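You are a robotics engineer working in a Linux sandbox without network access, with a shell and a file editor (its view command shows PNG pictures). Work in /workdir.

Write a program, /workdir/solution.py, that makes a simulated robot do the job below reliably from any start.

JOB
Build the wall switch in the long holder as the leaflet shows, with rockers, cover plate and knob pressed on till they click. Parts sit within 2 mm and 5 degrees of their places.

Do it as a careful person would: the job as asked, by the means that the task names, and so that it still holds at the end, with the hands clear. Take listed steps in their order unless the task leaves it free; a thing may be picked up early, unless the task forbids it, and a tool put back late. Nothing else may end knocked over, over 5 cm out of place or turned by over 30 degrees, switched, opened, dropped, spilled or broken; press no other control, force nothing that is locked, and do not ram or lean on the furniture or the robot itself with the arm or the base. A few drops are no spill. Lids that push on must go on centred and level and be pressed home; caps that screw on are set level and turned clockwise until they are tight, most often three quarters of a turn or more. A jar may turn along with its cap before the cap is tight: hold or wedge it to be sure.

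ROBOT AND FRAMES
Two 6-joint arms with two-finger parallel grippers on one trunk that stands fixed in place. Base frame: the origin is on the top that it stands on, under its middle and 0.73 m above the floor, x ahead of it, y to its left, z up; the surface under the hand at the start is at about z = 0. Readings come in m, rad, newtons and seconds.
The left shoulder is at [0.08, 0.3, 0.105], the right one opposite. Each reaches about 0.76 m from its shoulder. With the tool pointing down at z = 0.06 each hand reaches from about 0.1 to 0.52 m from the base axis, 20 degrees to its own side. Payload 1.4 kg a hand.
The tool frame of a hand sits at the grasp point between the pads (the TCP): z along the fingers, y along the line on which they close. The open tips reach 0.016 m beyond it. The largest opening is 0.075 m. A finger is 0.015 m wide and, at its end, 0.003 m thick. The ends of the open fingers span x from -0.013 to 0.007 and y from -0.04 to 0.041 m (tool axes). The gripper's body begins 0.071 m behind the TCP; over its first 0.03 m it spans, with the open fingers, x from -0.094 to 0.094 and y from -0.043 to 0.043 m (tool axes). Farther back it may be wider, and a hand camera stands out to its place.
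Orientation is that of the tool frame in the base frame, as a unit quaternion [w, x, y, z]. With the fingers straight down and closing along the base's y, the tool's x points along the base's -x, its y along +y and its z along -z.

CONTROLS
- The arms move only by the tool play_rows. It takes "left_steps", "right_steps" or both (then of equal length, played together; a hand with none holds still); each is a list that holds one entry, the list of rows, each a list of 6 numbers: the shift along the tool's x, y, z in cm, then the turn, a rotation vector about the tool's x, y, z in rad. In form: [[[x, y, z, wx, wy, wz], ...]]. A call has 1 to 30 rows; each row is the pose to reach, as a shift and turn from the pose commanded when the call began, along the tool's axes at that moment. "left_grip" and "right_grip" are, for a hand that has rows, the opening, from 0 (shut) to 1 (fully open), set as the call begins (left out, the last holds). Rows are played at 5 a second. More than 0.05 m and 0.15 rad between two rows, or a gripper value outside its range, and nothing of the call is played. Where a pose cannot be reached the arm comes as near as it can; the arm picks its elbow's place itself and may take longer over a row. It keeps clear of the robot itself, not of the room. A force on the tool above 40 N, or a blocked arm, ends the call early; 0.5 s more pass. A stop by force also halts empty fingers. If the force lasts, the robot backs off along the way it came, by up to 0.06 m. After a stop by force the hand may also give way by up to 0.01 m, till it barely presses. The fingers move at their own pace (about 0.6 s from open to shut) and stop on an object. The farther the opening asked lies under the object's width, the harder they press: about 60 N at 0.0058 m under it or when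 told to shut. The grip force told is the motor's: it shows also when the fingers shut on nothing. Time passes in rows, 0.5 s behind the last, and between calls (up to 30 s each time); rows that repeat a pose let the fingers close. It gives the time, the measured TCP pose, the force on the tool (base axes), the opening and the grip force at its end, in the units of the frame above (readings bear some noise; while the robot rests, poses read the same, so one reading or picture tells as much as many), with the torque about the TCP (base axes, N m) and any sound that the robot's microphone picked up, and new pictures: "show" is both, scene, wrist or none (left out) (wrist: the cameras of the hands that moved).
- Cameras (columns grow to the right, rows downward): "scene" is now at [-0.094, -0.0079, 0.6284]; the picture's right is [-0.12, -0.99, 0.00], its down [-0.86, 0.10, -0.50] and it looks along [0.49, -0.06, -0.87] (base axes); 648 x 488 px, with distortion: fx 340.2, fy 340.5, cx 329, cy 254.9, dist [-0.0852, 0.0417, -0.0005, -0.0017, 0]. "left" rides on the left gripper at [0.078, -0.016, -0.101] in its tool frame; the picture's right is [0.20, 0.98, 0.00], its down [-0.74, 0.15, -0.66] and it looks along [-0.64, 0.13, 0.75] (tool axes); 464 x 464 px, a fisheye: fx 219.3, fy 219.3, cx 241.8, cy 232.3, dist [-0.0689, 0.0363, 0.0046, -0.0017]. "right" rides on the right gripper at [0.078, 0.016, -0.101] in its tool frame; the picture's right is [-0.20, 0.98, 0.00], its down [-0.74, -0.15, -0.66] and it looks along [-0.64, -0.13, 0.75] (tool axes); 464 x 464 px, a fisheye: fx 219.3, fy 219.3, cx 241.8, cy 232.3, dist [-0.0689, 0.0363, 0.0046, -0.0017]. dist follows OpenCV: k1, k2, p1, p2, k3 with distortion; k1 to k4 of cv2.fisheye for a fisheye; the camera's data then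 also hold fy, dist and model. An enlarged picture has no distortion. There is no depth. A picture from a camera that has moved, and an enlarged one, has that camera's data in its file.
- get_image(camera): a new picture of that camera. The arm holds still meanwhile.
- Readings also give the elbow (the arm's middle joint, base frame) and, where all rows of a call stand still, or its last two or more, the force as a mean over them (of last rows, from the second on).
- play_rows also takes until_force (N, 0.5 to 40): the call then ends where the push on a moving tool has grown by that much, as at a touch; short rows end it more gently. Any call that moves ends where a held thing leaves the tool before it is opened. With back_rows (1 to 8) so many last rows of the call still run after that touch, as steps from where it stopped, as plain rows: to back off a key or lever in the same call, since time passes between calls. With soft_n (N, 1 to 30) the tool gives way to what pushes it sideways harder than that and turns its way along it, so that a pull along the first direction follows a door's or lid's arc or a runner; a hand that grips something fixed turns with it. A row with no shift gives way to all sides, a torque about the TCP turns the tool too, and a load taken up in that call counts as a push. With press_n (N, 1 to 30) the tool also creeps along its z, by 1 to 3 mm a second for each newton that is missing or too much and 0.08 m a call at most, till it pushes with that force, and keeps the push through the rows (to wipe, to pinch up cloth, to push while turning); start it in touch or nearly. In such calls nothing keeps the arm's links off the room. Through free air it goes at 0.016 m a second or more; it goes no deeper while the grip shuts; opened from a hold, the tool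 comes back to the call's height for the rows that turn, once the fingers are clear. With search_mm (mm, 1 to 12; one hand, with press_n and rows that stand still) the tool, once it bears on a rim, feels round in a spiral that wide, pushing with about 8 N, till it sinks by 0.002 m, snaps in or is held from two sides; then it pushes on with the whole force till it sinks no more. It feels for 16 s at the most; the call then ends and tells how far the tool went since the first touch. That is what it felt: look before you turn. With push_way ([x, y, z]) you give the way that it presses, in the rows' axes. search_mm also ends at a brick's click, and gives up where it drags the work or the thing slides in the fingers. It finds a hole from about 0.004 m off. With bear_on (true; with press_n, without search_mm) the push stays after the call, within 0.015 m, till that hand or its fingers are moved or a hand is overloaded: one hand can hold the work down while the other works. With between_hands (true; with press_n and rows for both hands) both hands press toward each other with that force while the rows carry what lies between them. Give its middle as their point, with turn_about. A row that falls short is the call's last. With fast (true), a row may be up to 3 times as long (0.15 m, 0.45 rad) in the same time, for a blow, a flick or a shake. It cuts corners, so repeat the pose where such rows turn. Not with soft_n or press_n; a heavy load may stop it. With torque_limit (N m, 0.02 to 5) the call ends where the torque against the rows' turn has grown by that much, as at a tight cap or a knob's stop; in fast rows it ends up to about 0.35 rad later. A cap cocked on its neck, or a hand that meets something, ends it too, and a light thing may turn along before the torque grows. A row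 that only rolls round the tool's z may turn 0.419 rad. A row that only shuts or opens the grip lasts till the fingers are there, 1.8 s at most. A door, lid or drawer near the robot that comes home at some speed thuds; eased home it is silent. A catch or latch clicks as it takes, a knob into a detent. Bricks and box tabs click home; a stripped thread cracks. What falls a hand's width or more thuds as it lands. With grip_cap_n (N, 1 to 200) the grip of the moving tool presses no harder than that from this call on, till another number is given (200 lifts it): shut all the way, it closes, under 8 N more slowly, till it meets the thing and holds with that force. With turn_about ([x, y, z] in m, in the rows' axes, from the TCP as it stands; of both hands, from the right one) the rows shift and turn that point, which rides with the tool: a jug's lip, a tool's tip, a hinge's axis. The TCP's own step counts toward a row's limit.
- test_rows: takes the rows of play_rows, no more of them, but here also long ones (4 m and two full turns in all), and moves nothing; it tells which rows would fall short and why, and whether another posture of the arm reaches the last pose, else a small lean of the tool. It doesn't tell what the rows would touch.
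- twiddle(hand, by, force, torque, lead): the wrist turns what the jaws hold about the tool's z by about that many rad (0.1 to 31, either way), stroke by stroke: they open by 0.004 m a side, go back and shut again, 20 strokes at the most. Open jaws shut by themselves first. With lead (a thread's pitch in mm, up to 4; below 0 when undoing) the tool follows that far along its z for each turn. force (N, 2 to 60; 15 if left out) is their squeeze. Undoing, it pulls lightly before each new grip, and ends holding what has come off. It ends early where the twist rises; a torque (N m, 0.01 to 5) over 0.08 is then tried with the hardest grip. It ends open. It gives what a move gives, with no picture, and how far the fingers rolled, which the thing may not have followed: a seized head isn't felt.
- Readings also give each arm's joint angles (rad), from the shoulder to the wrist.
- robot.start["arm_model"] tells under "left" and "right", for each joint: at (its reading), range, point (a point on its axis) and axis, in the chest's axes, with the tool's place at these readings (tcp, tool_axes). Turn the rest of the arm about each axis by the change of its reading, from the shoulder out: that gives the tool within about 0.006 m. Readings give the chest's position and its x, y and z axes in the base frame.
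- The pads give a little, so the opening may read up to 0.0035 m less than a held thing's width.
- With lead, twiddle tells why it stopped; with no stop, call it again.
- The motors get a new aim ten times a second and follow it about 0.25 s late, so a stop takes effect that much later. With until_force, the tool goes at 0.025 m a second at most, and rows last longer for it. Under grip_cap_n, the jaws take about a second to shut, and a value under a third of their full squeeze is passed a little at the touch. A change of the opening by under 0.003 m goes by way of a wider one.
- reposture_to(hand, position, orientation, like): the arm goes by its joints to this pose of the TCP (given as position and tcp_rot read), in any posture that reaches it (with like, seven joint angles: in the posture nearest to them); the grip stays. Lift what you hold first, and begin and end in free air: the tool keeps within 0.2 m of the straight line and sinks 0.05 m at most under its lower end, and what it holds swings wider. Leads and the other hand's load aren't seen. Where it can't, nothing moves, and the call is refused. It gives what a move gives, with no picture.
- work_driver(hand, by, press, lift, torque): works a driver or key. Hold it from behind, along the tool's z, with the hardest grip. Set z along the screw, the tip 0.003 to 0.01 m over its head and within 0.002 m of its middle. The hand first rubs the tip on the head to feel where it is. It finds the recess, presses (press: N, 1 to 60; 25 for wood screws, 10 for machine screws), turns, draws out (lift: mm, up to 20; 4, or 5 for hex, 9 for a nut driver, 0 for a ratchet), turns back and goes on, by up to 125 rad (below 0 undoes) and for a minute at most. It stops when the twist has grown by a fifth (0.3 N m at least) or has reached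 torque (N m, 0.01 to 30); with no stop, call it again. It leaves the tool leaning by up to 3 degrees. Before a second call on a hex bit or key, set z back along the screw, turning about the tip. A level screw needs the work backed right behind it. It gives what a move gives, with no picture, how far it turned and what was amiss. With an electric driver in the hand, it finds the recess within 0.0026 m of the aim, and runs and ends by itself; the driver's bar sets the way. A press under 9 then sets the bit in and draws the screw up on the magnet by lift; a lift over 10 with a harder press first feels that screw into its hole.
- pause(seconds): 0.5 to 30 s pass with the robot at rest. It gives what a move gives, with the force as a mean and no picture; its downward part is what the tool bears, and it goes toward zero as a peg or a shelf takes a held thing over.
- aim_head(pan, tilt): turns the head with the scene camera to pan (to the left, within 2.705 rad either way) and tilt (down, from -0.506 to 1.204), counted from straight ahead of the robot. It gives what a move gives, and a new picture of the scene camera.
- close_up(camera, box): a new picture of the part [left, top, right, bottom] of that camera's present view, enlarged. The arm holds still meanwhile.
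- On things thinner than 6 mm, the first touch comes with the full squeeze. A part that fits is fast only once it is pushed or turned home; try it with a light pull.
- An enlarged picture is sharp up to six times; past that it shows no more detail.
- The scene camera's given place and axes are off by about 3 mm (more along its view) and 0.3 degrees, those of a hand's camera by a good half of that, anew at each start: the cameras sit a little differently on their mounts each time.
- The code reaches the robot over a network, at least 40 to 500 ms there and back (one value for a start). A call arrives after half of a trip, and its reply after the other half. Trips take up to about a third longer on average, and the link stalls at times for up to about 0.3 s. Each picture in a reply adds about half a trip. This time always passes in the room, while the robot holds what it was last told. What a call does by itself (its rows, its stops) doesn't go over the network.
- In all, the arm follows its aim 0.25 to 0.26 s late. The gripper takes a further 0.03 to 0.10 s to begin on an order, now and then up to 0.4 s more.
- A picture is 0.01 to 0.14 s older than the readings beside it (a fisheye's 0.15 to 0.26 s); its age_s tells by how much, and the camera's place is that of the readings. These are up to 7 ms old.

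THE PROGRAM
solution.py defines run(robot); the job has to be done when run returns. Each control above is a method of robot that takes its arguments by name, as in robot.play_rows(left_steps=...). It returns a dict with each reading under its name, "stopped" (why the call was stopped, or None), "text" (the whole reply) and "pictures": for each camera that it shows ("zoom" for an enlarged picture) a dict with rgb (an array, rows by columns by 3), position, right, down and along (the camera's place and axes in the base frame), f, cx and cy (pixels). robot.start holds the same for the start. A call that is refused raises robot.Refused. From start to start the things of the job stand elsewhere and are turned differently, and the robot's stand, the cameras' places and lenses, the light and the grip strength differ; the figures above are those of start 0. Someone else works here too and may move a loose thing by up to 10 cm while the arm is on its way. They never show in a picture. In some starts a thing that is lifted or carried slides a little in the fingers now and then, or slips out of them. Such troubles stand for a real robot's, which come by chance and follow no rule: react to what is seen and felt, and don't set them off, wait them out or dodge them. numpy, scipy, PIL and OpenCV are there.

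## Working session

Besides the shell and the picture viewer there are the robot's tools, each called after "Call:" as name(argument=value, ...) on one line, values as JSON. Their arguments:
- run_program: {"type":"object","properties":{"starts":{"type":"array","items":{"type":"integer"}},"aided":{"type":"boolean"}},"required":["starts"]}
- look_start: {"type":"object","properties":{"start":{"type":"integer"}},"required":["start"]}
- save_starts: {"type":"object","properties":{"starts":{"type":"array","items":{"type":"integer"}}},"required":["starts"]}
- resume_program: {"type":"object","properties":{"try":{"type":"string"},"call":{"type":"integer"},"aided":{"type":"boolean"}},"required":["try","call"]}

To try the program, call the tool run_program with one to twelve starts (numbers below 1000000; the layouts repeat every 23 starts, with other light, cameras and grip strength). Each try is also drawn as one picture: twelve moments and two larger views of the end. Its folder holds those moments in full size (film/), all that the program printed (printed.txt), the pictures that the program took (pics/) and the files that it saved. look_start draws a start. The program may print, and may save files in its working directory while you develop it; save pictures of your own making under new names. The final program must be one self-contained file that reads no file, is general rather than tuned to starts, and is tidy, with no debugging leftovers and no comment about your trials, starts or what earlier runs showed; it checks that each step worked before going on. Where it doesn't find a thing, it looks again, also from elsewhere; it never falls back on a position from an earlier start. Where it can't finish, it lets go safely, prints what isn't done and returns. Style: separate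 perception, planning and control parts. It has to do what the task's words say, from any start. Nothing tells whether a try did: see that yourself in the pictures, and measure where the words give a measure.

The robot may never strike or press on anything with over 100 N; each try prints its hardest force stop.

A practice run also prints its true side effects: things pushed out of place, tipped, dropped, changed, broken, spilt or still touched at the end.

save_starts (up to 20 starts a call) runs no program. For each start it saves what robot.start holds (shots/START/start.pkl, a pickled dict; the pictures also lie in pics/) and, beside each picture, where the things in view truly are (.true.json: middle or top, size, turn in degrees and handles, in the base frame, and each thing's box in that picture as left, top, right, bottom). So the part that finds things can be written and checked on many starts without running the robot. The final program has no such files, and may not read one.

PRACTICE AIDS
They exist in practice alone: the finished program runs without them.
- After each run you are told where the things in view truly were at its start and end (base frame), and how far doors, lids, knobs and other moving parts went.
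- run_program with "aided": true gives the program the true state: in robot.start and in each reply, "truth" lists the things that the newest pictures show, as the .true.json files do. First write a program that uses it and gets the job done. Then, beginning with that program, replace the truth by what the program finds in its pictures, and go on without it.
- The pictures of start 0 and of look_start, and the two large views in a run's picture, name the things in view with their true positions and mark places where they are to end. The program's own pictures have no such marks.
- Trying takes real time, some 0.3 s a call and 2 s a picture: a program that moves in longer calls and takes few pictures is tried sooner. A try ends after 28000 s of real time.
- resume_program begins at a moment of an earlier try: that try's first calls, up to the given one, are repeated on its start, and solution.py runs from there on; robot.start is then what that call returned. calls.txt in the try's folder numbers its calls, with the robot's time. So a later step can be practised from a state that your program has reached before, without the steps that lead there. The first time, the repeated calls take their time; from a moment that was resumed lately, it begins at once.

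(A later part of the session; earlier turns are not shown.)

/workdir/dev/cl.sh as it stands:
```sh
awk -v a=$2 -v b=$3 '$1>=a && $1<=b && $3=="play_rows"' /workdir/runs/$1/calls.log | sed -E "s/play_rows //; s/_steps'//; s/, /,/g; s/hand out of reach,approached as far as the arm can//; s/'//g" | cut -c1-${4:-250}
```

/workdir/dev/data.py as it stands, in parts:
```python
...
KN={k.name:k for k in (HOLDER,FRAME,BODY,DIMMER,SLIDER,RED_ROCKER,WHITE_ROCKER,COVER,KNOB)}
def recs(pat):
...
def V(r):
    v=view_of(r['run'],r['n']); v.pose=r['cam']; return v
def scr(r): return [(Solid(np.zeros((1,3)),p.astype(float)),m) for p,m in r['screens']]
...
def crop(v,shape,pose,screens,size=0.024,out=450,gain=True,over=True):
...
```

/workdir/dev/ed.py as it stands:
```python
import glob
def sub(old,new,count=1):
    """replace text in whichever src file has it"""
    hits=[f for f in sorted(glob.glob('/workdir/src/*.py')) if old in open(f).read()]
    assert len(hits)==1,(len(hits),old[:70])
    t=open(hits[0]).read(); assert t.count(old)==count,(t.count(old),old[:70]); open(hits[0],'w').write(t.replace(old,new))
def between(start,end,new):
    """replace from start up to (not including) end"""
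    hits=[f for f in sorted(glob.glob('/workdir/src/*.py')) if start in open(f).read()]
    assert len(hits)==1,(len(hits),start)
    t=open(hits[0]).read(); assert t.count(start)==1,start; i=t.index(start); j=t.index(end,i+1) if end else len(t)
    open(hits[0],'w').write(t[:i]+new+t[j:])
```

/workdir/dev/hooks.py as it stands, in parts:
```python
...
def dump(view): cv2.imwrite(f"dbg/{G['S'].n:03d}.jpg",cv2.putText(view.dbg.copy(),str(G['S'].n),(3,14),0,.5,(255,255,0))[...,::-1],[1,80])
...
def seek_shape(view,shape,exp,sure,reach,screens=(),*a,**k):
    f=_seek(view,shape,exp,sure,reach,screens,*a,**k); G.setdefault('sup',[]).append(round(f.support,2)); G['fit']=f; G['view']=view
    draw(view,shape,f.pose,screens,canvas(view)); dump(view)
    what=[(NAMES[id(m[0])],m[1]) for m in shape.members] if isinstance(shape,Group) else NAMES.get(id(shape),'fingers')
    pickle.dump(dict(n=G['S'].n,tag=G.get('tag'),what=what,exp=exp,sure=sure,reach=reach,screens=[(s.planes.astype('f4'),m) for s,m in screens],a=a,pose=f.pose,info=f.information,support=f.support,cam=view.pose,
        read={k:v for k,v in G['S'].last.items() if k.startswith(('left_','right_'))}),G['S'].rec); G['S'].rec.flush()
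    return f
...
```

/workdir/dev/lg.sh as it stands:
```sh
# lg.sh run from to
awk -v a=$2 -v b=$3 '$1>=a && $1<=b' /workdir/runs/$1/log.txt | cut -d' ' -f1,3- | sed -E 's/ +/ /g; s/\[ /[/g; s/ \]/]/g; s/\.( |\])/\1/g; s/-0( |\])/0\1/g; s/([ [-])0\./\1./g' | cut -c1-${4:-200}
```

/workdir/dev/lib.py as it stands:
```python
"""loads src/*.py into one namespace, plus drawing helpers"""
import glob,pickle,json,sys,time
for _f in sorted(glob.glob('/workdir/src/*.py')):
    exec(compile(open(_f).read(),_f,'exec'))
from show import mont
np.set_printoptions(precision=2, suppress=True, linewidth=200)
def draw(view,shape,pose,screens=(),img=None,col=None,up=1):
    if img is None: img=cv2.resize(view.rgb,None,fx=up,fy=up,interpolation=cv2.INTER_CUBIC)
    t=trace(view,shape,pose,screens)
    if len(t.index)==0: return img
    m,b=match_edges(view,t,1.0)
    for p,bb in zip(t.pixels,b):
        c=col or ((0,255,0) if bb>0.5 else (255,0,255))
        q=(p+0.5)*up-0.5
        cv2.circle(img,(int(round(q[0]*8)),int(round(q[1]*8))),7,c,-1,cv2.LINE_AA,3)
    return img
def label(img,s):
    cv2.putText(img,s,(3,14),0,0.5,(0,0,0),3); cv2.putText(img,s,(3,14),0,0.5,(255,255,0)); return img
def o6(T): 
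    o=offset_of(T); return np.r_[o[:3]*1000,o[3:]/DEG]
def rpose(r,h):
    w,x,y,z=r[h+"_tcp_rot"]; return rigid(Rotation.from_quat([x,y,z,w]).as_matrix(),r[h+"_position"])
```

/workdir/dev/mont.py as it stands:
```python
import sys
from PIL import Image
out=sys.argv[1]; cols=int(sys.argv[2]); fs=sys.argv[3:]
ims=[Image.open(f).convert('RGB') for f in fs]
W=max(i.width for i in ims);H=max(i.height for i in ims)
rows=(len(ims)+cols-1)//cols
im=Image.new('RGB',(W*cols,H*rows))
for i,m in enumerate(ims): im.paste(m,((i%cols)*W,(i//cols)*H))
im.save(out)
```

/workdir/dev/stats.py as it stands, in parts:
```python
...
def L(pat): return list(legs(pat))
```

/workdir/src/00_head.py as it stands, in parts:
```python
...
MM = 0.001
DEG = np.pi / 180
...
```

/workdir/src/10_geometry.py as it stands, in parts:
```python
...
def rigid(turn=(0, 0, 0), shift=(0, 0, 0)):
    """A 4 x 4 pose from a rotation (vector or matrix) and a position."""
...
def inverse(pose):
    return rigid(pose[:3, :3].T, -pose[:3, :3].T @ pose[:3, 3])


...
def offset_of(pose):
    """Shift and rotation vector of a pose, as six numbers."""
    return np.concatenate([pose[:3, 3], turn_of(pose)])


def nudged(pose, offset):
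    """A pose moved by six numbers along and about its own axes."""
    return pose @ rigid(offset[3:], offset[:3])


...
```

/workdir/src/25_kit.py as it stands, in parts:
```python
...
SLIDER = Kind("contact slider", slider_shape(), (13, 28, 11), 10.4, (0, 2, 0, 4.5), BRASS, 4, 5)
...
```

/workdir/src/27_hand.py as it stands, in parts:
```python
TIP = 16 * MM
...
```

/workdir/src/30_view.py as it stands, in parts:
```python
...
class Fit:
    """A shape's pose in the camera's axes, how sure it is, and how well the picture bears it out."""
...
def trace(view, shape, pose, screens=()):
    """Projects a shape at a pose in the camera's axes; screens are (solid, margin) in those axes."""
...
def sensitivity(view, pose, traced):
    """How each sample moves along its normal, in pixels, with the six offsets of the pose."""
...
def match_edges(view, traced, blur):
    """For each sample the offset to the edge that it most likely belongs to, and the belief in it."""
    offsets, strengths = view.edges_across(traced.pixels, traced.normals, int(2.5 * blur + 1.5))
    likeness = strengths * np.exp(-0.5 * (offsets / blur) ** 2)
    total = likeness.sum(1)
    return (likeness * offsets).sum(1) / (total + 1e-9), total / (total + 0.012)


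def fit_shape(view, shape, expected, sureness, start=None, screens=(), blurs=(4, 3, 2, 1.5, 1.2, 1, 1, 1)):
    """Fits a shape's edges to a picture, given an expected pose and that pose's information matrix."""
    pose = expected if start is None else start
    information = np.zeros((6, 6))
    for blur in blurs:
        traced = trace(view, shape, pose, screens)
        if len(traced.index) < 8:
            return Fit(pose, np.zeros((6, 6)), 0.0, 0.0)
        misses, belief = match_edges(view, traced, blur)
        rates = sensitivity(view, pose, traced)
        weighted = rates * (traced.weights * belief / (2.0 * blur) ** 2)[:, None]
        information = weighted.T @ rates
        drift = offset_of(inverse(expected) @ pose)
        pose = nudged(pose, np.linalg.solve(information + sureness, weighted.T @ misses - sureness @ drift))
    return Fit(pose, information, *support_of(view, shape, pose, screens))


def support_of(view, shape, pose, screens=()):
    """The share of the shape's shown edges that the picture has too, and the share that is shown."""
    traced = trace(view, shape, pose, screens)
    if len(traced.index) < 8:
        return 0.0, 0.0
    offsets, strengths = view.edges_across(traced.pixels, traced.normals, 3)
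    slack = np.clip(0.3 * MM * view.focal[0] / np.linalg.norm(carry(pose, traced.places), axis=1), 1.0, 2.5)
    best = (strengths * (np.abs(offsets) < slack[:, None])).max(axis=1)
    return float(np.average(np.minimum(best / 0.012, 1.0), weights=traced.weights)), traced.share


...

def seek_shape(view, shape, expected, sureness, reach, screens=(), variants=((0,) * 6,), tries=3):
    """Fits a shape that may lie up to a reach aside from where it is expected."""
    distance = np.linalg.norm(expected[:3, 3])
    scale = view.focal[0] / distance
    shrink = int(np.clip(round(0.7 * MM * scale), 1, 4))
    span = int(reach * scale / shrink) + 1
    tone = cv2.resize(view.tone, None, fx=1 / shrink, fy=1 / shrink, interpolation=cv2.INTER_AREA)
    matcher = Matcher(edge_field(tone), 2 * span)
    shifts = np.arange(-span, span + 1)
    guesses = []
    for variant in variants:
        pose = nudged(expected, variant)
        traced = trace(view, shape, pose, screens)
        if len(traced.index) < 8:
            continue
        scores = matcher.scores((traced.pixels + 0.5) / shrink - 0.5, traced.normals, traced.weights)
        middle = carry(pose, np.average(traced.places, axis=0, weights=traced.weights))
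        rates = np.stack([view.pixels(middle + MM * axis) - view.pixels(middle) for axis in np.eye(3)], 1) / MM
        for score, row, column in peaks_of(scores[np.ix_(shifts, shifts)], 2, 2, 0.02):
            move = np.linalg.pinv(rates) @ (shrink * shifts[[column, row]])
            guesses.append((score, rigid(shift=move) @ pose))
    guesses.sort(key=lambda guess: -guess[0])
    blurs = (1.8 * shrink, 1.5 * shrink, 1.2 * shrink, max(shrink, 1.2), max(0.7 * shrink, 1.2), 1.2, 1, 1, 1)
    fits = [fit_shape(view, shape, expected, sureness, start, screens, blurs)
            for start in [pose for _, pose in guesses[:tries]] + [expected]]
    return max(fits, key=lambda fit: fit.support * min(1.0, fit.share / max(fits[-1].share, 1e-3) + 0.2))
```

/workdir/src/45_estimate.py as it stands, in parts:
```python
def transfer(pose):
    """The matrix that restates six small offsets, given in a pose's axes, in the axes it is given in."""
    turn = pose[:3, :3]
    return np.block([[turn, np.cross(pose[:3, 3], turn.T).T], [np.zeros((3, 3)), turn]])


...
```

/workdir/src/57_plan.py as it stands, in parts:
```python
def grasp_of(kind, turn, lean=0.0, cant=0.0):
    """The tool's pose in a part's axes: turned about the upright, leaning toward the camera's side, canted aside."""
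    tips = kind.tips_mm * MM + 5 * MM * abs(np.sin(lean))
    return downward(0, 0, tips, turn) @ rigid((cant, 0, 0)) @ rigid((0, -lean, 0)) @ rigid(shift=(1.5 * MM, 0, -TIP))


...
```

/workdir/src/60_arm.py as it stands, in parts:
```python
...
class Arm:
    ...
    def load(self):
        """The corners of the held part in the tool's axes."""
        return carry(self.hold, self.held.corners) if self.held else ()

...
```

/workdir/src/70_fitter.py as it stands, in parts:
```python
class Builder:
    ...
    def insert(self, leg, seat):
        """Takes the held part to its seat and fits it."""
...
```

```bash
cd /workdir && cat > /tmp/e.py <<'E'
import sys; sys.path.insert(0,'dev')
from ed import *
between('def fit_shape(','def support_of(','''def fit_shape(view, shape, expected, sureness, start=None, screens=(), blurs=(4, 3, 2, 1.5, 1.2, 1, 1, 1), slop=0.0):
    """Fits a shape's edges to a picture, given an expected pose and that pose's information matrix.

    The slop is how much larger or smaller the thing may look without being any nearer or farther.
    """
    pose = expected if start is None else start
    information = np.zeros((6, 6))
    for blur in blurs:
        traced = trace(view, shape, pose, screens)
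        if len(traced.index) < 8:
            return Fit(pose, np.zeros((6, 6)), 0.0, 0.0)
        misses, belief = match_edges(view, traced, blur)
        rates = sensitivity(view, pose, traced)
        weights = traced.weights * belief / (2.0 * blur) ** 2
        spokes = traced.places - traced.places.mean(axis=0)
        swell = slop * (rates[:, :3] * spokes).sum(1) / np.linalg.norm(spokes, axis=1).mean()
        weighted = weights[:, None] * (rates - np.outer(swell, (weights * swell) @ rates) / (1 + weights @ swell ** 2))
        information = weighted.T @ rates
        drift = offset_of(inverse(expected) @ pose)
        pose = nudged(pose, np.linalg.solve(information + sureness, weighted.T @ misses - sureness @ drift))
    return Fit(pose, information, *support_of(view, shape, pose, screens))


''')
sub("variants=((0,) * 6,), tries=3):","variants=((0,) * 6,), tries=3, slop=0.0):")
sub("start, screens, blurs)\n","start, screens, blurs, slop)\n")
E
python /tmp/e.py; cat > /tmp/b.py <<'E'
exec(open('/workdir/dev/data.py').read())
import stats
A=stats.L('014*'); R=recs('014*'); idx={}
for r in R:
    if r['tag']=='watch' and isinstance(r['what'],str): idx.setdefault((r['run'],r['n']),r)
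np.set_printoptions(precision=1,suppress=True,linewidth=220)
cases=[]
for l in A:
    if l['got'] is None or not l['watch']: continue
    r=idx.get((l['run'],l['watch'][0]['n']))
    if r is None: continue
    W=[w['miss'][2]-w['hold'][2]+l['got'][2] for w in l['watch'] if w['tag']=='push_home']
    cases.append((l,r,W))
pickle.dump(cases,open('/tmp/holdcases.pkl','wb'))
def sure(kind,l,s):
    g=grasp_of(kind,l['turn']*DEG,l['lean']*DEG); T=transfer(g@rigid(shift=(0,0,TIP-4*MM)))
    return np.linalg.inv(T@np.diag(np.square(s))@T.T),g
for l,r,W in cases:
    if l['kind']!=sys.argv[1]: continue
    kind=KN[r['what']]; v=V(r); out=[]
    for s,slop in (((.25*MM,.3*MM,.25*MM,.5*DEG,.5*DEG,.5*DEG),.4*MM),((3*MM,.4*MM,3*MM,.8*DEG,6*DEG,.6*DEG),0),((1*MM,.4*MM,2*MM,.8*DEG,2*DEG,.6*DEG),.4*MM)):
        S,g=sure(kind,l,s)
        f=seek_shape(v,kind.shape,r['exp'],S,7*MM,scr(r),slop=slop) if out else fit_shape(v,kind.shape,r['exp'],S,None,scr(r),(2.5,2,1.5,1,1,1),slop)
        d=o6(inverse(r['exp'])@f.pose)[[0,2,4]]*(np.sign(g[0,0]),1,np.sign(g[0,0]))
        out.append(f"{d} {f.support:.2f}")
    rim=[h for h in W if h>l['got'][2]+2.4]
    print(l['run'][-2:],r['n'],l['arm'][0],*out,'true dz %.1f'%(kind.entry_mm-np.median(rim)) if rim else '')
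E
python /tmp/b.py slider | sed -E 's/ +/ /g; s/\[ /[/g'
```

```text
23 250 r [-0.3 0.3 -0.6] 0.93 [0.6 1. -2.9] 0.99 [0.1 0.5 -2.6] 0.99 true dz 2.9
23 353 l [-0.1 0.1 0.2] 0.95 [0.4 0.9 0.5] 0.94 [-0.3 -0. 0.6] 0.97 
23 371 r [0. 0. -0.7] 0.92 [1.8 1.6 -3.4] 0.97 [0.3 0. -2.9] 0.98 true dz 0.1
23 462 l [0.3 -0.2 -0.6] 0.93 [1.9 1.7 -2.4] 0.91 [0.4 -0.3 -1.9] 0.94 
23 481 r [-0.2 0.2 -0.7] 0.79 [2.3 3.4 -3.2] 0.92 [0.3 0.3 -3.6] 0.80 true dz 1.2
23 568 r [-0.2 0.2 -0.5] 0.88 [1.7 2.3 -4.4] 0.97 [0.3 0.4 -4.1] 0.96 true dz 1.4
23 663 r [-0.2 0.2 -0.6] 0.86 [1.4 1.8 -4.5] 0.95 [0.3 0.3 -4.1] 0.94 
25 166 r [-0.1 0.1 -0.5] 0.96 [0.9 0.7 -1.7] 0.96 [-0. -0. -1.7] 0.97 true dz -0.9
25 266 r [-0.1 0.1 -0.4] 0.97 [0.8 0.8 -4.5] 0.94 [0.2 0. -3.7] 0.96 
25 289 r [-0.2 0.3 -0.8] 0.92 [2. 1.8 -2.9] 0.96 [0.2 0.5 -2.8] 0.91 true dz 0.6
25 381 r [0.1 -0. -0.5] 0.87 [1.6 1.5 -4.5] 0.92 [0.4 -0.1 -3.9] 0.94 true dz -0.2
25 466 r [-0.1 0.1 -0.1] 0.97 [0.6 0.6 -3.3] 0.96 [0.1 -0. -2.6] 0.91 
26 145 r [-0.2 0.2 -0.3] 0.95 [0.4 0.6 -2.9] 0.96 [0. 0.2 -2.5] 0.97 true dz 2.7
26 216 r [0.6 -0.4 -0.9] 0.92 [1.4 0.2 -4.1] 0.95 [0.7 -0.9 -3.8] 0.96 
26 237 r [0.2 -0.1 -0.9] 0.86 [1.5 1. -3.9] 0.96 [0.5 -0.2 -3.5] 0.97 true dz 0.4
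29 141 l [-0.2 0.1 -0.2] 0.97 [0.2 0.5 -0.7] 0.95 [0.1 0.4 -0.6] 0.96 
29 156 l [-0.2 0.2 0.6] 0.31 [-0.2 2.5 0.4] 0.93 [-0.7 2.1 0.4] 0.96 
29 175 l [0.3 -0.3 -0. ] 0.27 [0.1 2.5 -0.6] 0.94 [-0.3 2.2 -0.5] 0.92 true dz 1.6
29 252 l [-0.4 0.3 -0.3] 0.96 [0.8 1.6 -1.1] 0.95 [-0.1 0.5 -0.8] 0.96 
30 146 r [0.1 0. -1. ] 0.69 [1.1 0.8 -4.7] 0.92 [0.4 -0.1 -4.2] 0.94 true dz 0.4
30 177 r [-0.7 0.5 -0.2] 0.91 [-0.2 0.8 -4.3] 0.94 [-0.1 0.9 -3.8] 0.95 
30 200 r [-0.2 0.2 -0.5] 0.82 [1. 1.2 -2.8] 0.95 [0.1 0.2 -2.6] 0.97 
31 150 r [-0.1 0.1 -1.2] 0.73 [1.4 1.4 -5.1] 0.94 [0.4 0.1 -4.5] 0.94 true dz 0.7
31 238 r [0.2 -0. -1.1] 0.73 [1.6 1.3 -4. ] 0.93 [0.5 -0.2 -3.7] 0.90 
31 263 r [-0.1 0.1 -0.9] 0.72 [1.6 2. -3.4] 0.83 [0.1 -0.1 -3.2] 0.71 true dz 0.3
31 294 r [0.3 -0.2 -1. ] 0.76 [1.1 0.3 -3.6] 0.92 [0.4 -0.6 -3.2] 0.90 
32 252 l [0.3 -0.1 -0.9] 0.68 [1.4 0.6 -6.3] 0.93 [0.8 -0.1 -5.6] 0.94 
32 272 l [0. 0.1 -0.6] 0.72 [3.6 1.9 -3.4] 0.69 [0.8 0.1 -3.5] 0.57 true dz -0.9
32 314 l [0.3 -0.2 -0.6] 0.92 [1.8 1.3 -3.1] 0.89 [0.2 -0.4 -1.6] 0.93 
33 162 r [0.2 -0.1 -0.8] 0.72 [1. 0.3 -5. ] 0.93 [0.5 -0.3 -4.5] 0.92 true dz 2.0
33 205 r [0.3 -0.1 -1.1] 0.65 [1.8 1.1 -5.6] 0.95 [0.7 -0.3 -5. ] 0.95 
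33 220 r [0. 0. -0.8] 0.78 [1.2 0.9 -3.7] 0.93 [0.3 -0.1 -3.3] 0.97 true dz -0.2
33 317 r [0.1 -0. -0.7] 0.76 [2.9 3. -5.3] 0.85 [0.8 -0.2 -5.1] 0.80 
34 137 r [-0.3 0.2 -0.5] 0.95 [1. 1.5 -4.5] 0.94 [0.2 0.4 -3.8] 0.94 
34 156 r [0.1 -0.1 -0.4] 0.97 [1.5 1.4 -3.5] 0.96 [0.3 -0.2 -3.2] 0.97 true dz -0.1
34 189 r [0.1 -0. -0.7] 0.85 [1.7 1.3 -2.8] 0.96 [0.2 -0.2 -2.6] 0.95 true dz -0.6
34 276 r [-0.2 0.2 -0.5] 0.84 [1.4 1.9 -4.1] 0.96 [0.2 0.2 -3.7] 0.93 true dz 0.2
34 365 r [-0.5 0.4 -0.3] 0.94 [1. 2. -4.3] 0.92 [-0. 0.7 -3.5] 0.89 
```

```bash
cd /workdir && cat > /tmp/c.py <<'E'
exec(open('/workdir/dev/data.py').read())
cases=pickle.load(open('/tmp/holdcases.pkl','rb')); R=recs('014*')
ims=[]
for l,r,W in cases:
    if (l['run'][-2:],r['n']) in (('33',205),('32',252),('29',141)):
        v=V(r)
        p=[q for q in R if q['run']==r['run'] and q['tag']=='locate' and q['n']<r['n']][-1]
        ims+=[crop(V(p),SLIDER.shape,p['pose'],scr(p),0.02,420,over=False),crop(v,SLIDER.shape,r['exp'],scr(r),0.02,420,over=False),crop(v,SLIDER.shape,r['exp'],scr(r),0.02,420)]
cv2.imwrite('dev/m.png',np.vstack([np.hstack(ims[i:i+3]) for i in range(0,len(ims),3)])[...,::-1])
E
python /tmp/c.py
```

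```text
(no output)
```

View /workdir/dev/m.png

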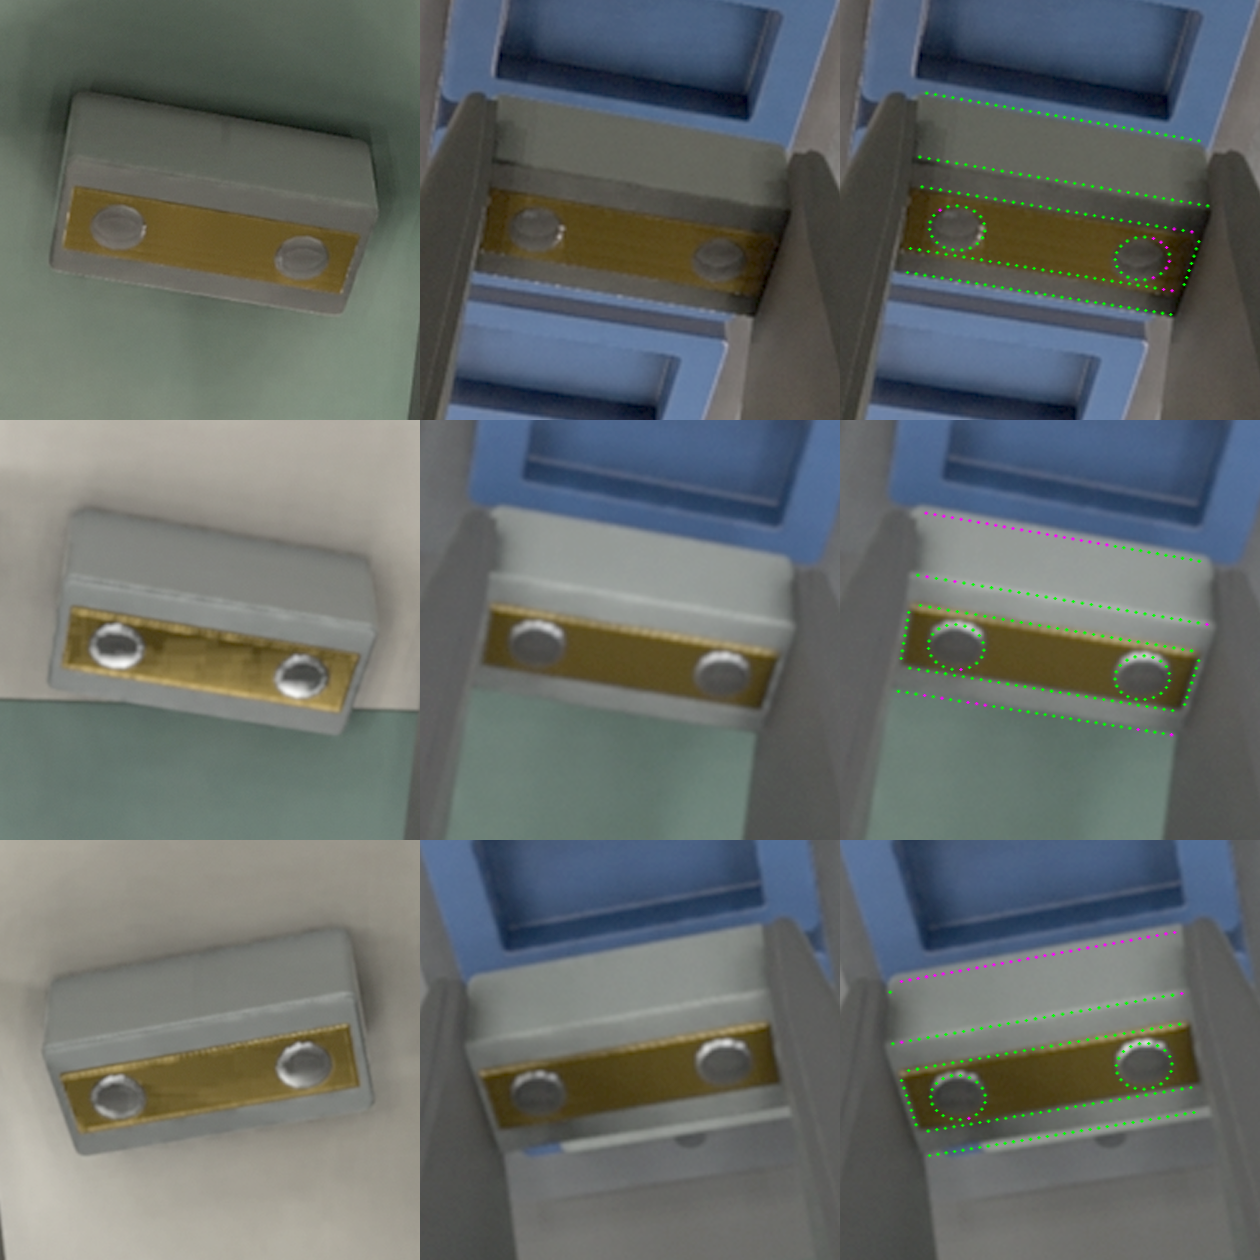

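```bash
cd /workdir && grep -n "left the tool" runs/014*/calls.log | cut -c1-60; for s in 24 27; do n=$(grep "left the tool" runs/014_start$s/calls.log | head -1 | cut -d' ' -f1); bash dev/cl.sh 014_start$s $((n-3)) $n 420; done; python /tmp/b.py body | sed -E 's/ +/ /g; s/\[ /[/g' | awk 'NR%3==0'; for k in module rocker knob plate; do echo $k; python /tmp/b.py $k | sed -E 's/ +/ /g; s/\[ /[/g' | head -9; done
```

```text
runs/014_start24/calls.log:72:72 92.8 play_rows {'left_steps
runs/014_start27/calls.log:33:33 45.9 play_rows {'left_steps
70 89.1 {left: 1x[0.0,0.0,0.0,0.0,0.0,0.0],left_grip: 0.0} ([0.1745,0.2237,0.0207],[-1.4,0.5,2.5],0.0537,[0.525,-0.031,0.0,2.351,1.051,1.616,0.368]) []
71 90.5 {left: 3x[0.49,0.23,-2.33,0.0,0.0,0.0]} ([0.1761,0.2236,0.0435],[-2.5,0.3,-1.4],0.0537,[0.52,-0.079,0.0,2.292,1.148,1.613,0.363]) []
72 92.8 {left: 30x[-1.71,-25.92,-9.33,-0.48,-0.2,2.61]} ([0.1897,0.2047,0.1007],[0.7,0.7,-0.7],0.0001,[0.656,-0.07,0.0,2.042,1.365,1.625,0.119]) [stopped in row 9 (left hand): the held thing left the tool; the commanded pose is now the measured one]
30 42.1 {left: 8x[0.06,-0.06,2.92,0.0,-0.0,0.01]} ([0.1389,0.1809,0.0193],[-1.6,-0.1,1.6],0.0699,[0.843,-0.269,0.0,2.487,0.934,1.588,0.553]) []
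32 43.9 {left: 1x[0.0,0.0,0.0,0.0,0.0,0.0],left_grip: 0.0} ([0.1388,0.1799,0.0191],[-1.2,1.8,1.0],0.0532,[0.843,-0.262,0.0,2.484,0.934,1.583,0.55]) []
33 45.9 {left: 3x[0.0,-0.04,-2.34,0.0,0.01,0.0]} ([0.1397,0.1799,0.042],[0.1,1.3,-0.8],0.0,[0.836,-0.304,0.0,2.416,1.037,1.576,0.539]) [stopped in row 3 (left hand): the held thing left the tool; the commanded pose is now the measured one]
23 106 r [0. -0. 0.1] 0.99 [0.3 0.3 0.1] 0.99 [0.1 0.1 0.1] 0.99 
25 116 r [-0. 0.1 -0.3] 0.98 [0.2 0.3 -0.4] 0.99 [0. 0.1 -0.4] 0.99 
26 105 r [-0.3 0.2 0.2] 0.98 [-0.1 0.5 0.4] 0.99 [-0.3 0.3 0.3] 0.99 
28 115 l [-0.4 0.3 0.1] 0.99 [-0.4 0.3 0.2] 0.99 [-0.4 0.4 0.2] 0.99 
29 106 r [-0.4 0.3 0. ] 0.96 [-0.4 0.3 0.1] 0.96 [-0.3 0.5 0.1] 0.96 
30 102 l [-0.9 0.8 0.1] 0.96 [-0.5 1.3 0.2] 0.95 [-0.3 1.5 0.2] 0.95 
31 114 r [0.6 -0.5 0.6] 0.66 [-0.4 -3. -0.7] 0.95 [0.4 -1.8 -0.7] 0.97 true dz 6.4
32 97 l [-0.3 0.2 0.8] 0.46 [-1.7 1.8 0.2] 0.89 [-0.4 2.8 0.1] 0.89 true dz 2.4
33 79 r [0.4 -0.3 0.1] 0.95 [0.7 0.2 0.2] 0.99 [0.3 -0.5 0.1] 0.95 
34 74 r [-0.3 0.2 0.2] 0.99 [-0.2 0.5 0.4] 1.00 [-0.3 0.3 0.3] 1.00 
module
23 128 l [-0.6 0.7 -1. ] 0.99 [-0.6 0.6 -1.4] 0.98 [-0.3 1. -1.4] 0.98 true dz 0.6
23 235 r [0.1 -0.1 0. ] 0.98 [0.5 0.5 0.1] 0.99 [0.1 -0. 0.1] 0.98 
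25 151 r [0.4 -0.3 -0. ] 0.98 [0.7 0.1 -0. ] 0.99 [0.3 -0.5 -0. ] 0.98 
26 128 r [-0.2 0.1 -0. ] 0.99 [-0.2 0.2 -0. ] 0.99 [-0.2 0.2 -0. ] 0.99 
29 123 r [-0.4 0.4 -0. ] 0.89 [-0.3 0.4 -1.9] 0.93 [-0.3 0.6 -0.1] 0.88 
30 126 r [-0. 0. -0.] 0.23 [-0.7 2.1 0.2] 0.99 [-0.9 1.9 0.2] 0.99 
31 133 r [-0.1 0. 0.2] 0.89 [0.7 1.4 0.6] 0.90 [0. 0.2 0.3] 0.87 
32 233 l [0.1 0. -0.6] 0.92 [0.5 0.4 -1. ] 0.94 [0.2 0. -1. ] 0.94 
33 147 r [-0.1 0.1 -0. ] 0.99 [-0. 0.2 -0. ] 0.99 [-0.2 -0. -0. ] 0.99 
rocker
23 684 r [0.4 -0.3 -0.8] 0.97 [1. 0.4 -1.1] 0.99 [0.4 -0.4 -1.6] 0.96 
23 704 r [-0.1 0.1 0.1] 0.96 [-0.3 -0.1 0.1] 0.96 [-0. 0.1 0.2] 0.97 
23 720 r [-0.1 0.1 0. ] 0.96 [0.1 0.4 0.1] 0.96 [-0.1 0.2 0. ] 0.95 
25 493 r [-0.3 0.2 0.1] 0.95 [-0.5 0.1 0.2] 0.95 [-0.3 0.3 0.2] 0.95 
25 511 r [-0.4 0.2 0.2] 0.96 [-0.5 0.1 0.6] 0.96 [-0.4 0.3 0.5] 0.96 
25 540 r [-0.6 0.4 0.1] 0.96 [-0.3 0.9 0.3] 0.94 [-0.4 0.8 0.2] 0.95 
26 273 l [0.4 -0.3 -0.2] 0.97 [0.3 -0.6 -0.4] 0.97 [0.3 -0.6 -0.4] 0.97 
26 293 l [-0.1 0.1 -0.3] 0.95 [-0.3 -0.1 -0.7] 0.96 [-0.1 0.1 -0.7] 0.95 
26 309 l [-0.5 0.5 -0.7] 0.97 [-0.9 -0.1 -1.3] 0.98 [-0.3 0.5 -1.1] 0.97 
knob
23 762 r [0.2 -0. 0. ] 0.88 [0.4 2.9 0.3] 0.77 [0.2 -0.2 0. ] 0.87 
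25 608 r [-0.2 0.1 0.2] 0.89 [1.5 3.6 2.5] 0.81 [-0.3 -0. 0. ] 0.89 
26 344 r [-0.2 -0. -0.1] 0.89 [-0.2 0.1 -0.1] 0.88 [-0.2 -0.3 -0.1] 0.89 
29 328 r [0.3 0.3 0.1] 0.84 [0.5 2.5 0.3] 0.78 [0.3 0.4 0.2] 0.79 
30 297 l [-0.1 0.2 0.1] 0.73 [2.2 2.8 4.8] 0.67 [-0.3 0.7 2.5] 0.67 
31 385 r [0.2 0.3 -0.1] 0.84 [0.5 3.3 0.1] 0.79 [0.2 0.6 -0. ] 0.80 true dz 0.7
33 421 r [0.3 0.1 -0.1] 0.88 [0.5 3.4 0.7] 0.81 [0.2 1.2 0.3] 0.67 
34 470 r [0.2 -0.3 -0. ] 0.85 [0.5 3.2 1. ] 0.82 [0.3 -0.5 -0.3] 0.87 
plate
23 739 l [-0.1 0.1 0.1] 0.93 [-0.1 0.3 0. ] 0.92 [-0.1 0.2 0. ] 0.92 
25 554 r [-0.2 0.2 -0. ] 0.99 [0.2 0.7 -0.1] 0.99 [0.1 0.6 -0.1] 0.99 true dz 5.3
26 325 l [-0.4 0.2 0.1] 0.78 [-0.8 -0.2 0.1] 0.87 [-0.6 0.1 0. ] 0.83 
29 311 l [-0.2 0.2 0.1] 0.90 [-0.4 -0. 0. ] 0.94 [-0.3 0.2 0. ] 0.95 
30 269 l [-0.6 0.6 0. ] 0.85 [-0.8 0.6 -0. ] 0.90 [-0.5 0.9 -0.1] 0.88 
31 365 r [-0.4 0.2 1.1] 0.39 [-1.3 -2.4 4.5] 0.46 [-1. 1.1 7.8] 0.62 
33 402 l [0.2 -0.1 -0.1] 0.83 [0.7 0.3 -0.2] 0.87 [0.4 0. -0.1] 0.84 
34 440 l [-0.1 0.1 -0.1] 0.90 [0.3 0.4 -0.1] 0.87 [0.1 0.3 -0.1] 0.88 true dz 2.7
```

```bash
cd /workdir && bash dev/lg.sh 014_start27 45 66 170; bash dev/cl.sh 014_start27 52 62 300; grep -h "watch insert" runs/014*/log.txt | wc -l; python - <<'E'
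import sys; sys.path.insert(0,'dev')
from stats import *
for l in L('014*'):
    if l['got'] is None: continue
    h=l['got']
    for w in l['watch']:
        d=w['hold']-h; h=w['hold']
        if l['kind']!='slider' and (np.abs(d[:3]).max()>1.2 or abs(d[4])>2.2): print(l['run'][-2:],w['n'],l['kind'],w['tag'],d,w['sup'])
E
```

```text
45 find []
46 find ['whi 474,-324 .94', 'knob 465,-269 .93', 'slider 409,-243 .88']
47 find ['whi 449,53 .87', 'slider 410,-44 .76']
48 find ['whi 449,53 .88']
49 find []
49 HEAD SCAN 13 ['plate 380,267 1.00', 'frame 139,174 .98', 'body 265,-106 .99', 'body 35,-173 .99', 'body 261,168 .98', 'whi 474,-324 .94', 'knob 465,-269 .93', 'whi 449
49 SEARCHED 13 missing []
49 LEG left frame 139,174 .98 turn 0 lean 0 open 70 cost .0 .1s
51 locate [.97] miss [1.5 2.9 30.5 .5 -.1 0] moved [0 -.5 0] jump [.3 -.6 -.1 .1 .1 0]
53 locate [.96] miss [-1.2 .4 -1.2 -.2 .2 0] moved [-.1 .2 0] jump [-.3 -.1 -.3 .1 -.1 0]
55 locate [.97] miss [.3 .9 -.2 -.1 -.1 .2] moved [-.1 0 0] jump [0 0 .2 0 0 0]
57 got 53.1 hold [-.8 0 .2 0 .1 0] err [.5 -4.3 -.4 1 0 .1]
59 watch insert [.4, .95, .96] miss [5.2 -2.6 34.5 -.4 -28.7 .6] hold [-4.9 .3 -.1 .8 28.6 .2] jump [-.9 -1.2 -1.2 .1 -.1 -.1] Fz 11.7
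60 # left hand out of reach, approached as far as the arm can: row 4 (row 4: joint 4 at its end (1 is at the shoulder); short by .004 m and .122 rad)
61 watch line_up [.84, .99] miss [2.5 1.1 11.4 1 -6 .4] hold [-4.7 .3 -.1 .5 27.8 .3] jump [-.9 1.7 2.2 .4 -.5 -.3] Fz .3
62 # left hand out of reach, approached as far as the arm can: row 1 (row 1: joint 4 at its end (1 is at the shoulder); short by .01 m and .07 rad)
63 watch line_up [.86, .99] miss [1.7 .7 10.5 .8 -5.6 .4] hold [-4.7 .3 -.1 .5 27.7 .3] jump [-.7 -.3 .5 .1 0 0] Fz .9
64 # left hand out of reach, approached as far as the arm can: row 1 (row 1: joint 4 at its end (1 is at the shoulder); short by .009 m and .07 rad)
65 watch line_up [.84, .99] miss [1 .5 10.6 1.2 -5.1 .2] hold [-4.7 .3 -.1 .5 27.6 .3] jump [.6 .4 .5 0 .2 0] Fz -.9
66 # left hand out of reach, approached as far as the arm can: row 1 (row 1: joint 4 at its end (1 is at the shoulder); short by .01 m and .07 rad)
52 71.5 {left: 8x[-0.13,0.24,3.04,-0.01,-0.0,0.0]} ([0.1405,0.1783,0.0188],[-1.0,-0.5,0.8],0.07,[0.85,-0.258,0.0,2.48,0.927,1.592,0.555]) []
54 73.9 {left: 8x[0.08,0.02,-0.06,0.0,0.0,0.0]} ([0.1391,0.1782,0.02],[0.4,0.1,1.3],0.07,[0.852,-0.262,0.0,2.48,0.934,1.587,0.56]) []
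56 75.6 {left: 1x[0.0,0.0,0.0,0.0,0.0,0.0],left_grip: 0.0} ([0.1387,0.1784,0.02],[0.6,-1.8,4.3],0.0531,[0.853,-0.264,0.0,2.48,0.934,1.587,0.557]) []
57 76.9 {left: 4x[0.04,0.01,-2.4,0.0,0.0,0.0]} ([0.1393,0.1781,0.0426],[0.4,-0.2,-1.1],0.0531,[0.853,-0.3,0.0,2.41,1.038,1.587,0.552]) []
58 81.9 {left: 22x[-20.71,-7.13,-1.64,-0.0,0.0,1.27]} ([0.3146,0.0488,0.0654],[-0.8,-3.2,11.7],0.0531,[0.867,0.476,0.0,1.471,1.197,1.59,-0.695]) []
60 83.8 {left: 12x[-0.7,0.23,2.44,-0.01,0.5,0.02]} ([0.3163,0.0423,0.0467],[-3.2,5.0,0.3],0.0531,[0.967,0.827,0.0,1.107,1.525,1.826,-0.564]) [left : row 4 (row 4: joint 4 at its end (1 is at the shoulder); short by 0.004 m and 0.122 rad)]
62 84.8 {left: 9x[-0.07,-0.07,0.11,0.01,0.06,0.01]} ([0.3163,0.0434,0.0466],[2.3,-3.1,0.9],0.0531,[0.967,0.826,0.0,1.114,1.525,1.829,-0.565]) [left : row 1 (row 1: joint 4 at its end (1 is at the shoulder); short by 0.01 m and 0.07 rad)]
268
25 562 plate push_home [ 0.5  0.   0.   0.  -5.2  0. ] [0.6 1.  0.7]
25 580 plate push_home [ 0.6  0.   0.2  0.  -7.   0.1] [1.  0.8]
27 59 frame insert [-4.1  0.3 -0.3  0.8 28.5  0.2] [0.4 0.9 1. ]
30 126 module insert [ 0.7  0.1  2.1 -0.2 -0.2 -0.2] [1.  0.9]
30 215 rocker insert [-0.2  0.2  0.2 -0.1  2.9  0.1] [0.9 0.8]
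30 251 rocker insert [ 0.8 -0.1  2.1 -0.1  0.1  0.1] [1.  0.9]
31 114 body insert [ 0.5  0.1 -3.   0.2  0.7  0.1] [0.9 0.9]
31 365 plate insert [-1.3  0.  -3.  -1.  14.   0. ] [0.5 0.9 0.8]
31 387 knob line_up [ 0.2  0.9  2.6 -2.9  0.2  0. ] [0.8 0.9]
32 97 body insert [-1.7 -0.1  1.8 -0.2  0.2 -0.1] [0.9 0.9]
33 381 rocker insert [-0.4  0.2  1.3  0.   1.8 -0.1] [0.9 0.8]
```

```bash
cd /workdir && bash dev/lg.sh 014_start33 104 146 175 | grep -v find; bash dev/cl.sh 014_start33 104 144 230 | cut -d'(' -f1,2 | sed -E 's/\{.*\}//' | cut -c1-120; echo; bash dev/lg.sh 014_start30 278 296 175; grep -h "meet" runs/014*/calls.log | wc -l
```

```text
104 # right hand out of reach, approached as far as the arm can: row 25 (row 25: the arm would meet the robot's body; short by .004 m and .017 rad)
105 locate [.98] miss [4.7 1.3 49.9 1.1 -.5 -.2] moved [-1.2 -1.1 .3] jump [.1 2.4 .7 -.2 -.2 .2]
106 # right hand out of reach, approached as far as the arm can: row 2 (row 2: the arm would meet the robot's body; short by .01 m and .0 rad)
106 !! SETBACK in grab : the right arm was stopped: out of reach []
106 LEG right module 71,-442 .85 turn -90 lean 0 open 38 cost 3.5 RELAY [220 0 0] 1.8s
106 tight route -18
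107 # right hand out of reach, approached as far as the arm can: row 25 (row 25: the arm would meet the robot's body; short by .002 m and .122 rad)
108 # right hand out of reach, approached as far as the arm can: row 1 (row 1: the arm would meet the robot's body; short by .002 m and .07 rad)
108 !! SETBACK in fetch : the right arm was stopped: out of reach []
108 LEG right module 71,-442 .85 turn 90 lean 12 open 38 cost 4.5 RELAY [220 0 180] 1.9s
108 tight route -17
110 locate [.98] miss [.9 1 40.7 .2 -.1 .1] moved [-.4 -.2 -.2] jump [-.4 -.1 .4 .1 -.2 -.1]
111 # right hand out of reach, approached as far as the arm can: row 1 (row 1: the arm would meet the robot's body; short by .004 m and .0 rad)
112 locate [.97] miss [-.2 -.1 13.7 1.2 -.1 .2] moved [-.3 -.4 .1] jump [.1 -.2 -.4 .1 0 0]
113 # right hand out of reach, approached as far as the arm can: row 1 (row 1: the arm would meet the robot's body; short by .005 m and .017 rad)
114 locate [.98] miss [-.2 -.1 13.4 1.1 -.1 .2] moved [0 -.1 0] jump [.1 0 .1 0 0 0]
115 # right hand out of reach, approached as far as the arm can: row 4 (row 4: the arm would meet the robot's body; short by .003 m and .0 rad)
116 locate [.98] miss [0 0 13.2 1.3 -.3 .4] moved [.1 .1 .1] jump [0 -.2 .1 .1 0 0]
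117 # right hand out of reach, approached as far as the arm can: row 5 (row 5: the arm would meet the robot's body; short by .004 m and .0 rad)
118 locate [.98] miss [-.1 0 13 1.3 -.3 .4] moved [0 0 0] jump [0 0 .1 0 0 0]
119 # right hand out of reach, approached as far as the arm can: row 5 (row 5: the arm would meet the robot's body; short by .004 m and .0 rad)
120 locate [.99] miss [-.1 -.1 13.1 1.3 -.2 .4] moved [0 0 0] jump [0 0 .1 0 0 0]
120 !! SETBACK in grab : the fingers did not get round the dimmer module []
120 LEG right module 71,-443 .85 turn -90 lean 12 open 38 cost 4.5 RELAY [220 0 0] 1.9s
120 tight route -20
121 # right hand out of reach, approached as far as the arm can: row 17 (row 17: the arm would meet the robot's body; short by .004 m and .175 rad)
121 !! SETBACK in fetch : the right arm was stopped: out of reach []
121 LEG right module 71,-443 .85 turn 90 lean -12 open 38 cost 4.5 RELAY [220 0 -150] 1.8s
121 tight route -18
123 locate [.93] miss [-1.7 .6 40.6 .3 .2 -.1] moved [.7 .2 -.1] jump [-1.1 .4 .4 -.2 -.3 -.2]
124 # right hand out of reach, approached as far as the arm can: row 1 (row 1: the arm would meet the robot's body; short by .009 m and .0 rad)
124 !! SETBACK in grab : the right arm was stopped: out of reach []
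124 LEG right module 71,-442 .85 turn -90 lean -12 open 38 cost 4.5 RELAY [220 0 30] 1.8s
124 tight route -17
125 # right hand out of reach, approached as far as the arm can: row 22 (row 22: the arm would meet the robot's body; short by .001 m and .052 rad)
125 !! SETBACK in fetch : the right arm was stopped: out of reach []
125 LEG right module 71,-442 .85 turn 0 lean -22 open 56 cost 6.1 RELAY [220 0 0] 1.9s
125 tight route -17
127 locate [.95] miss [-2.2 0 38.8 .3 .3 -.2] moved [1.1 -.3 .1] jump [-2.3 -.1 .9 -.1 -.3 -.1]
129 locate [.97] miss [-.4 -.2 .3 -.2 -.2 -.5] moved [.4 0 .1] jump [0 0 .2 0 .1 0]
131 got 38.9 hold [-.1 0 .4 0 .3 0] err [-2.7 -1.1 1 -.5 -.4 -1.2]
138 set down [.98]
138 LEG right module 224,0 1.00 turn 180 lean 0 open 56 cost .0 .1s
141 locate [.99] miss [1.9 -.6 39.5 -.3 0 -.1] moved [-1.9 -.5 -.1] jump [-.9 -.5 1 .1 0 .2]
143 locate [.97] miss [.6 .5 -.3 -.2 .2 .1] moved [-.7 -.7 -.1] jump [.6 -.2 0 0 .3 0]
145 got 38.8 hold [-1 0 .4 0 -.2 0] err [-3 -1.5 1.1 -.2 .3 -.9]
104 171.7  ([0.0657,-0.438,0.075],[-0.4,-1.1,0.3],0.038,[-1.173,-0.557,0.0,2.428,1.279,1.597,-1.555]) ["right : row 25 
106 172.9  ([0.0672,-0.4417,0.0453],[-1.4,-0.7,1.1],0.038,[-1.171,-0.525,0.0,2.532,1.14,1.597,-1.555]) ["right : row 2 
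107 180.5  ([0.0589,-0.4029,0.0995],[-0.6,2.0,-1.0],0.038,[-1.445,-0.501,0.0,2.3,1.344,1.597,-0.223]) ["right : row 25 
108 181.3  ([0.0585,-0.4035,0.1],[-1.2,0.0,-0.7],0.038,[-1.457,-0.497,0.0,2.297,1.344,1.592,-0.223]) ["right : row 1 
109 188.7  ([0.0641,-0.4418,0.0661],[1.4,-0.2,0.9],0.038,[-1.47,-0.494,0.0,2.407,1.295,1.381,-1.857]) []
111 189.7  ([0.0666,-0.4423,0.0388],[-2.0,0.1,1.4],0.038,[-1.431,-0.475,0.0,2.508,1.166,1.396,-1.82]) ["right : row 1 
113 190.8  ([0.0667,-0.4422,0.0387],[-0.7,0.0,0.9],0.038,[-1.431,-0.475,0.0,2.508,1.168,1.396,-1.82]) ["right : row 1 
115 192.4  ([0.0664,-0.442,0.0386],[-1.5,0.6,-0.9],0.038,[-1.428,-0.473,0.0,2.508,1.168,1.4,-1.82]) ["right : row 4 
117 194.2  ([0.0665,-0.442,0.0386],[-0.2,-0.7,-0.2],0.038,[-1.428,-0.473,0.0,2.508,1.168,1.4,-1.82]) ["right : row 5 
119 196.1  ([0.0665,-0.442,0.0387],[-0.7,-0.1,0.3],0.038,[-1.428,-0.473,0.0,2.508,1.168,1.4,-1.82]) ["right : row 5 
121 202.4  ([0.0581,-0.4007,0.106],[0.4,-1.4,0.0],0.038,[-1.45,-0.51,0.0,2.279,1.374,1.607,-0.185]) ["right : row 17 
122 210.9  ([0.0711,-0.4422,0.0675],[-0.8,0.8,0.4],0.038,[-0.922,-0.49,0.0,2.478,1.206,1.789,-1.29]) []
124 212.0  ([0.0718,-0.4408,0.0458],[-0.8,-0.6,0.8],0.038,[-0.899,-0.464,0.0,2.555,1.11,1.798,-1.271]) ["right : row 1 
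125 218.9  ([0.062,-0.4025,0.1002],[0.1,0.6,-1.5],0.038,[-1.452,-0.394,0.0,2.262,1.379,1.595,-0.134]) ["right : row 22 
126 224.7  ([0.0734,-0.4443,0.0674],[-0.1,0.5,1.0],0.0562,[-1.346,0.075,0.0,2.124,1.326,1.651,-0.136]) []
128 227.1  ([0.0728,-0.443,0.0287],[1.3,-0.3,0.3],0.0562,[-1.354,0.147,0.0,2.217,1.168,1.644,-0.143]) []
130 229.0  ([0.0728,-0.4425,0.028],[0.3,1.0,1.5],0.0389,[-1.356,0.148,0.0,2.218,1.164,1.641,-0.145]) []
131 230.2  ([0.0733,-0.4441,0.0504],[-1.1,2.0,-0.7],0.0389,[-1.358,0.103,0.0,2.166,1.255,1.637,-0.147]) []
132 236.9  ([0.3158,-0.2924,0.1021],[0.3,0.2,0.1],0.0389,[0.349,0.066,0.0,1.922,1.257,1.829,-1.107]) []
133 241.7  ([0.2104,0.0003,0.0438],[0.1,-0.4,0.8],0.0389,[1.417,0.195,0.0,2.063,0.813,1.955,-1.719]) []
135 242.9  ([0.2131,-0.0011,0.032],[0.0,-0.7,0.6],0.0389,[1.408,0.225,0.0,2.079,0.784,1.955,-1.726]) []
136 246.0  ([0.2161,-0.0006,0.0268],[-0.4,0.0,4.2],0.0389,[1.408,0.239,0.0,2.093,0.749,1.976,-1.726]) []
137 247.4  ([0.2161,-0.0004,0.0271],[-0.1,0.1,1.7],0.0508,[1.408,0.239,0.0,2.094,0.749,1.979,-1.726]) []
138 248.8  ([0.2154,-0.0012,0.0522],[-0.4,-0.1,-1.7],0.0508,[1.405,0.194,0.0,2.032,0.86,1.963,-1.73]) []
139 255.6  ([0.2103,-0.0351,0.1021],[-1.4,-2.7,-1.8],0.056,[1.133,0.279,0.0,1.602,1.246,1.717,0.019]) []
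140 261.0  ([0.219,0.0006,0.0657],[0.9,2.5,0.8],0.056,[0.977,0.37,0.0,1.621,1.157,1.576,0.998]) []
142 263.4  ([0.218,0.0013,0.0258],[-1.7,-1.8,0.5],0.056,[0.983,0.407,0.0,1.733,1.005,1.578,0.998]) []
144 264.6  ([0.2183,0.0022,0.0257],[0.7,1.9,0.3],0.0388,[0.983,0.408,0.0,1.73,1.007,1.576,1.0]) []

279 CONFIRM cover plate None [.87, .89] [0 .1 .1 .1 0 -.5] 
279 == 13 dimmer knob
279 LEG right knob 87,7 .98 turn 150 lean 0 open 37 cost 1.1 .4s
279 rest left [.09 .5 .15]
284 locate [.81] miss [8 -2.6 34 .1 -.4 -.3] moved [-2.9 3.4 -1] jump [-1.8 -.3 3.3 0 -.1 0]
285 # right hand out of reach, approached as far as the arm can: row 1 (row 1: the arm would meet the robot's body; short by .017 m and .017 rad)
285 !! SETBACK in grab : the right arm was stopped: out of reach []
285 LEG left knob 84,11 .98 turn 0 lean 22 open 37 cost 2.6 .3s
285 rest right [.09 -.5 .15]
289 locate [.82] miss [-1 7.5 30 .9 .5 .3] moved [-.4 -2.3 -.2] jump [-1.4 -3.4 3.3 .5 -1 -.1]
291 locate [.79] miss [-1.2 .5 -1.8 0 .5 .3] moved [1.3 -.4 -.2] jump [.1 0 .5 0 .1 .2]
293 locate [.79] miss [.3 -.3 .8 -.1 -.1 .2] moved [-.1 -.1 -.2] jump [.1 .3 -.1 -.1 0 .1]
295 got 19.4 hold [-1.2 0 -1 0 0 0] err [-.9 -8.1 5.2 .2 -2.1 -4.6]
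13
```

```bash
cd /workdir && python dev/mont.py dev/m.png 3 runs/014_start33/dbg/{10[5-9],11[0-4],140}.jpg 2>/dev/null; ls runs/014_start33/dbg | sed -n '55,80p' | tr '\n' ' '; grep -h -m1 -B1 -A6 test_rows runs/00*/printed.txt | head -20
```

```text
112.jpg 114.jpg 116.jpg 118.jpg 120.jpg 123.jpg 127.jpg 129.jpg 134.jpg 141.jpg 143.jpg 147.jpg 149.jpg 151.jpg 154.jpg 156.jpg 158.jpg 162.jpg 164.jpg 166.jpg 168.jpg 170.jpg 172.jpg 174.jpg 176.jpg 178.jpg 
```

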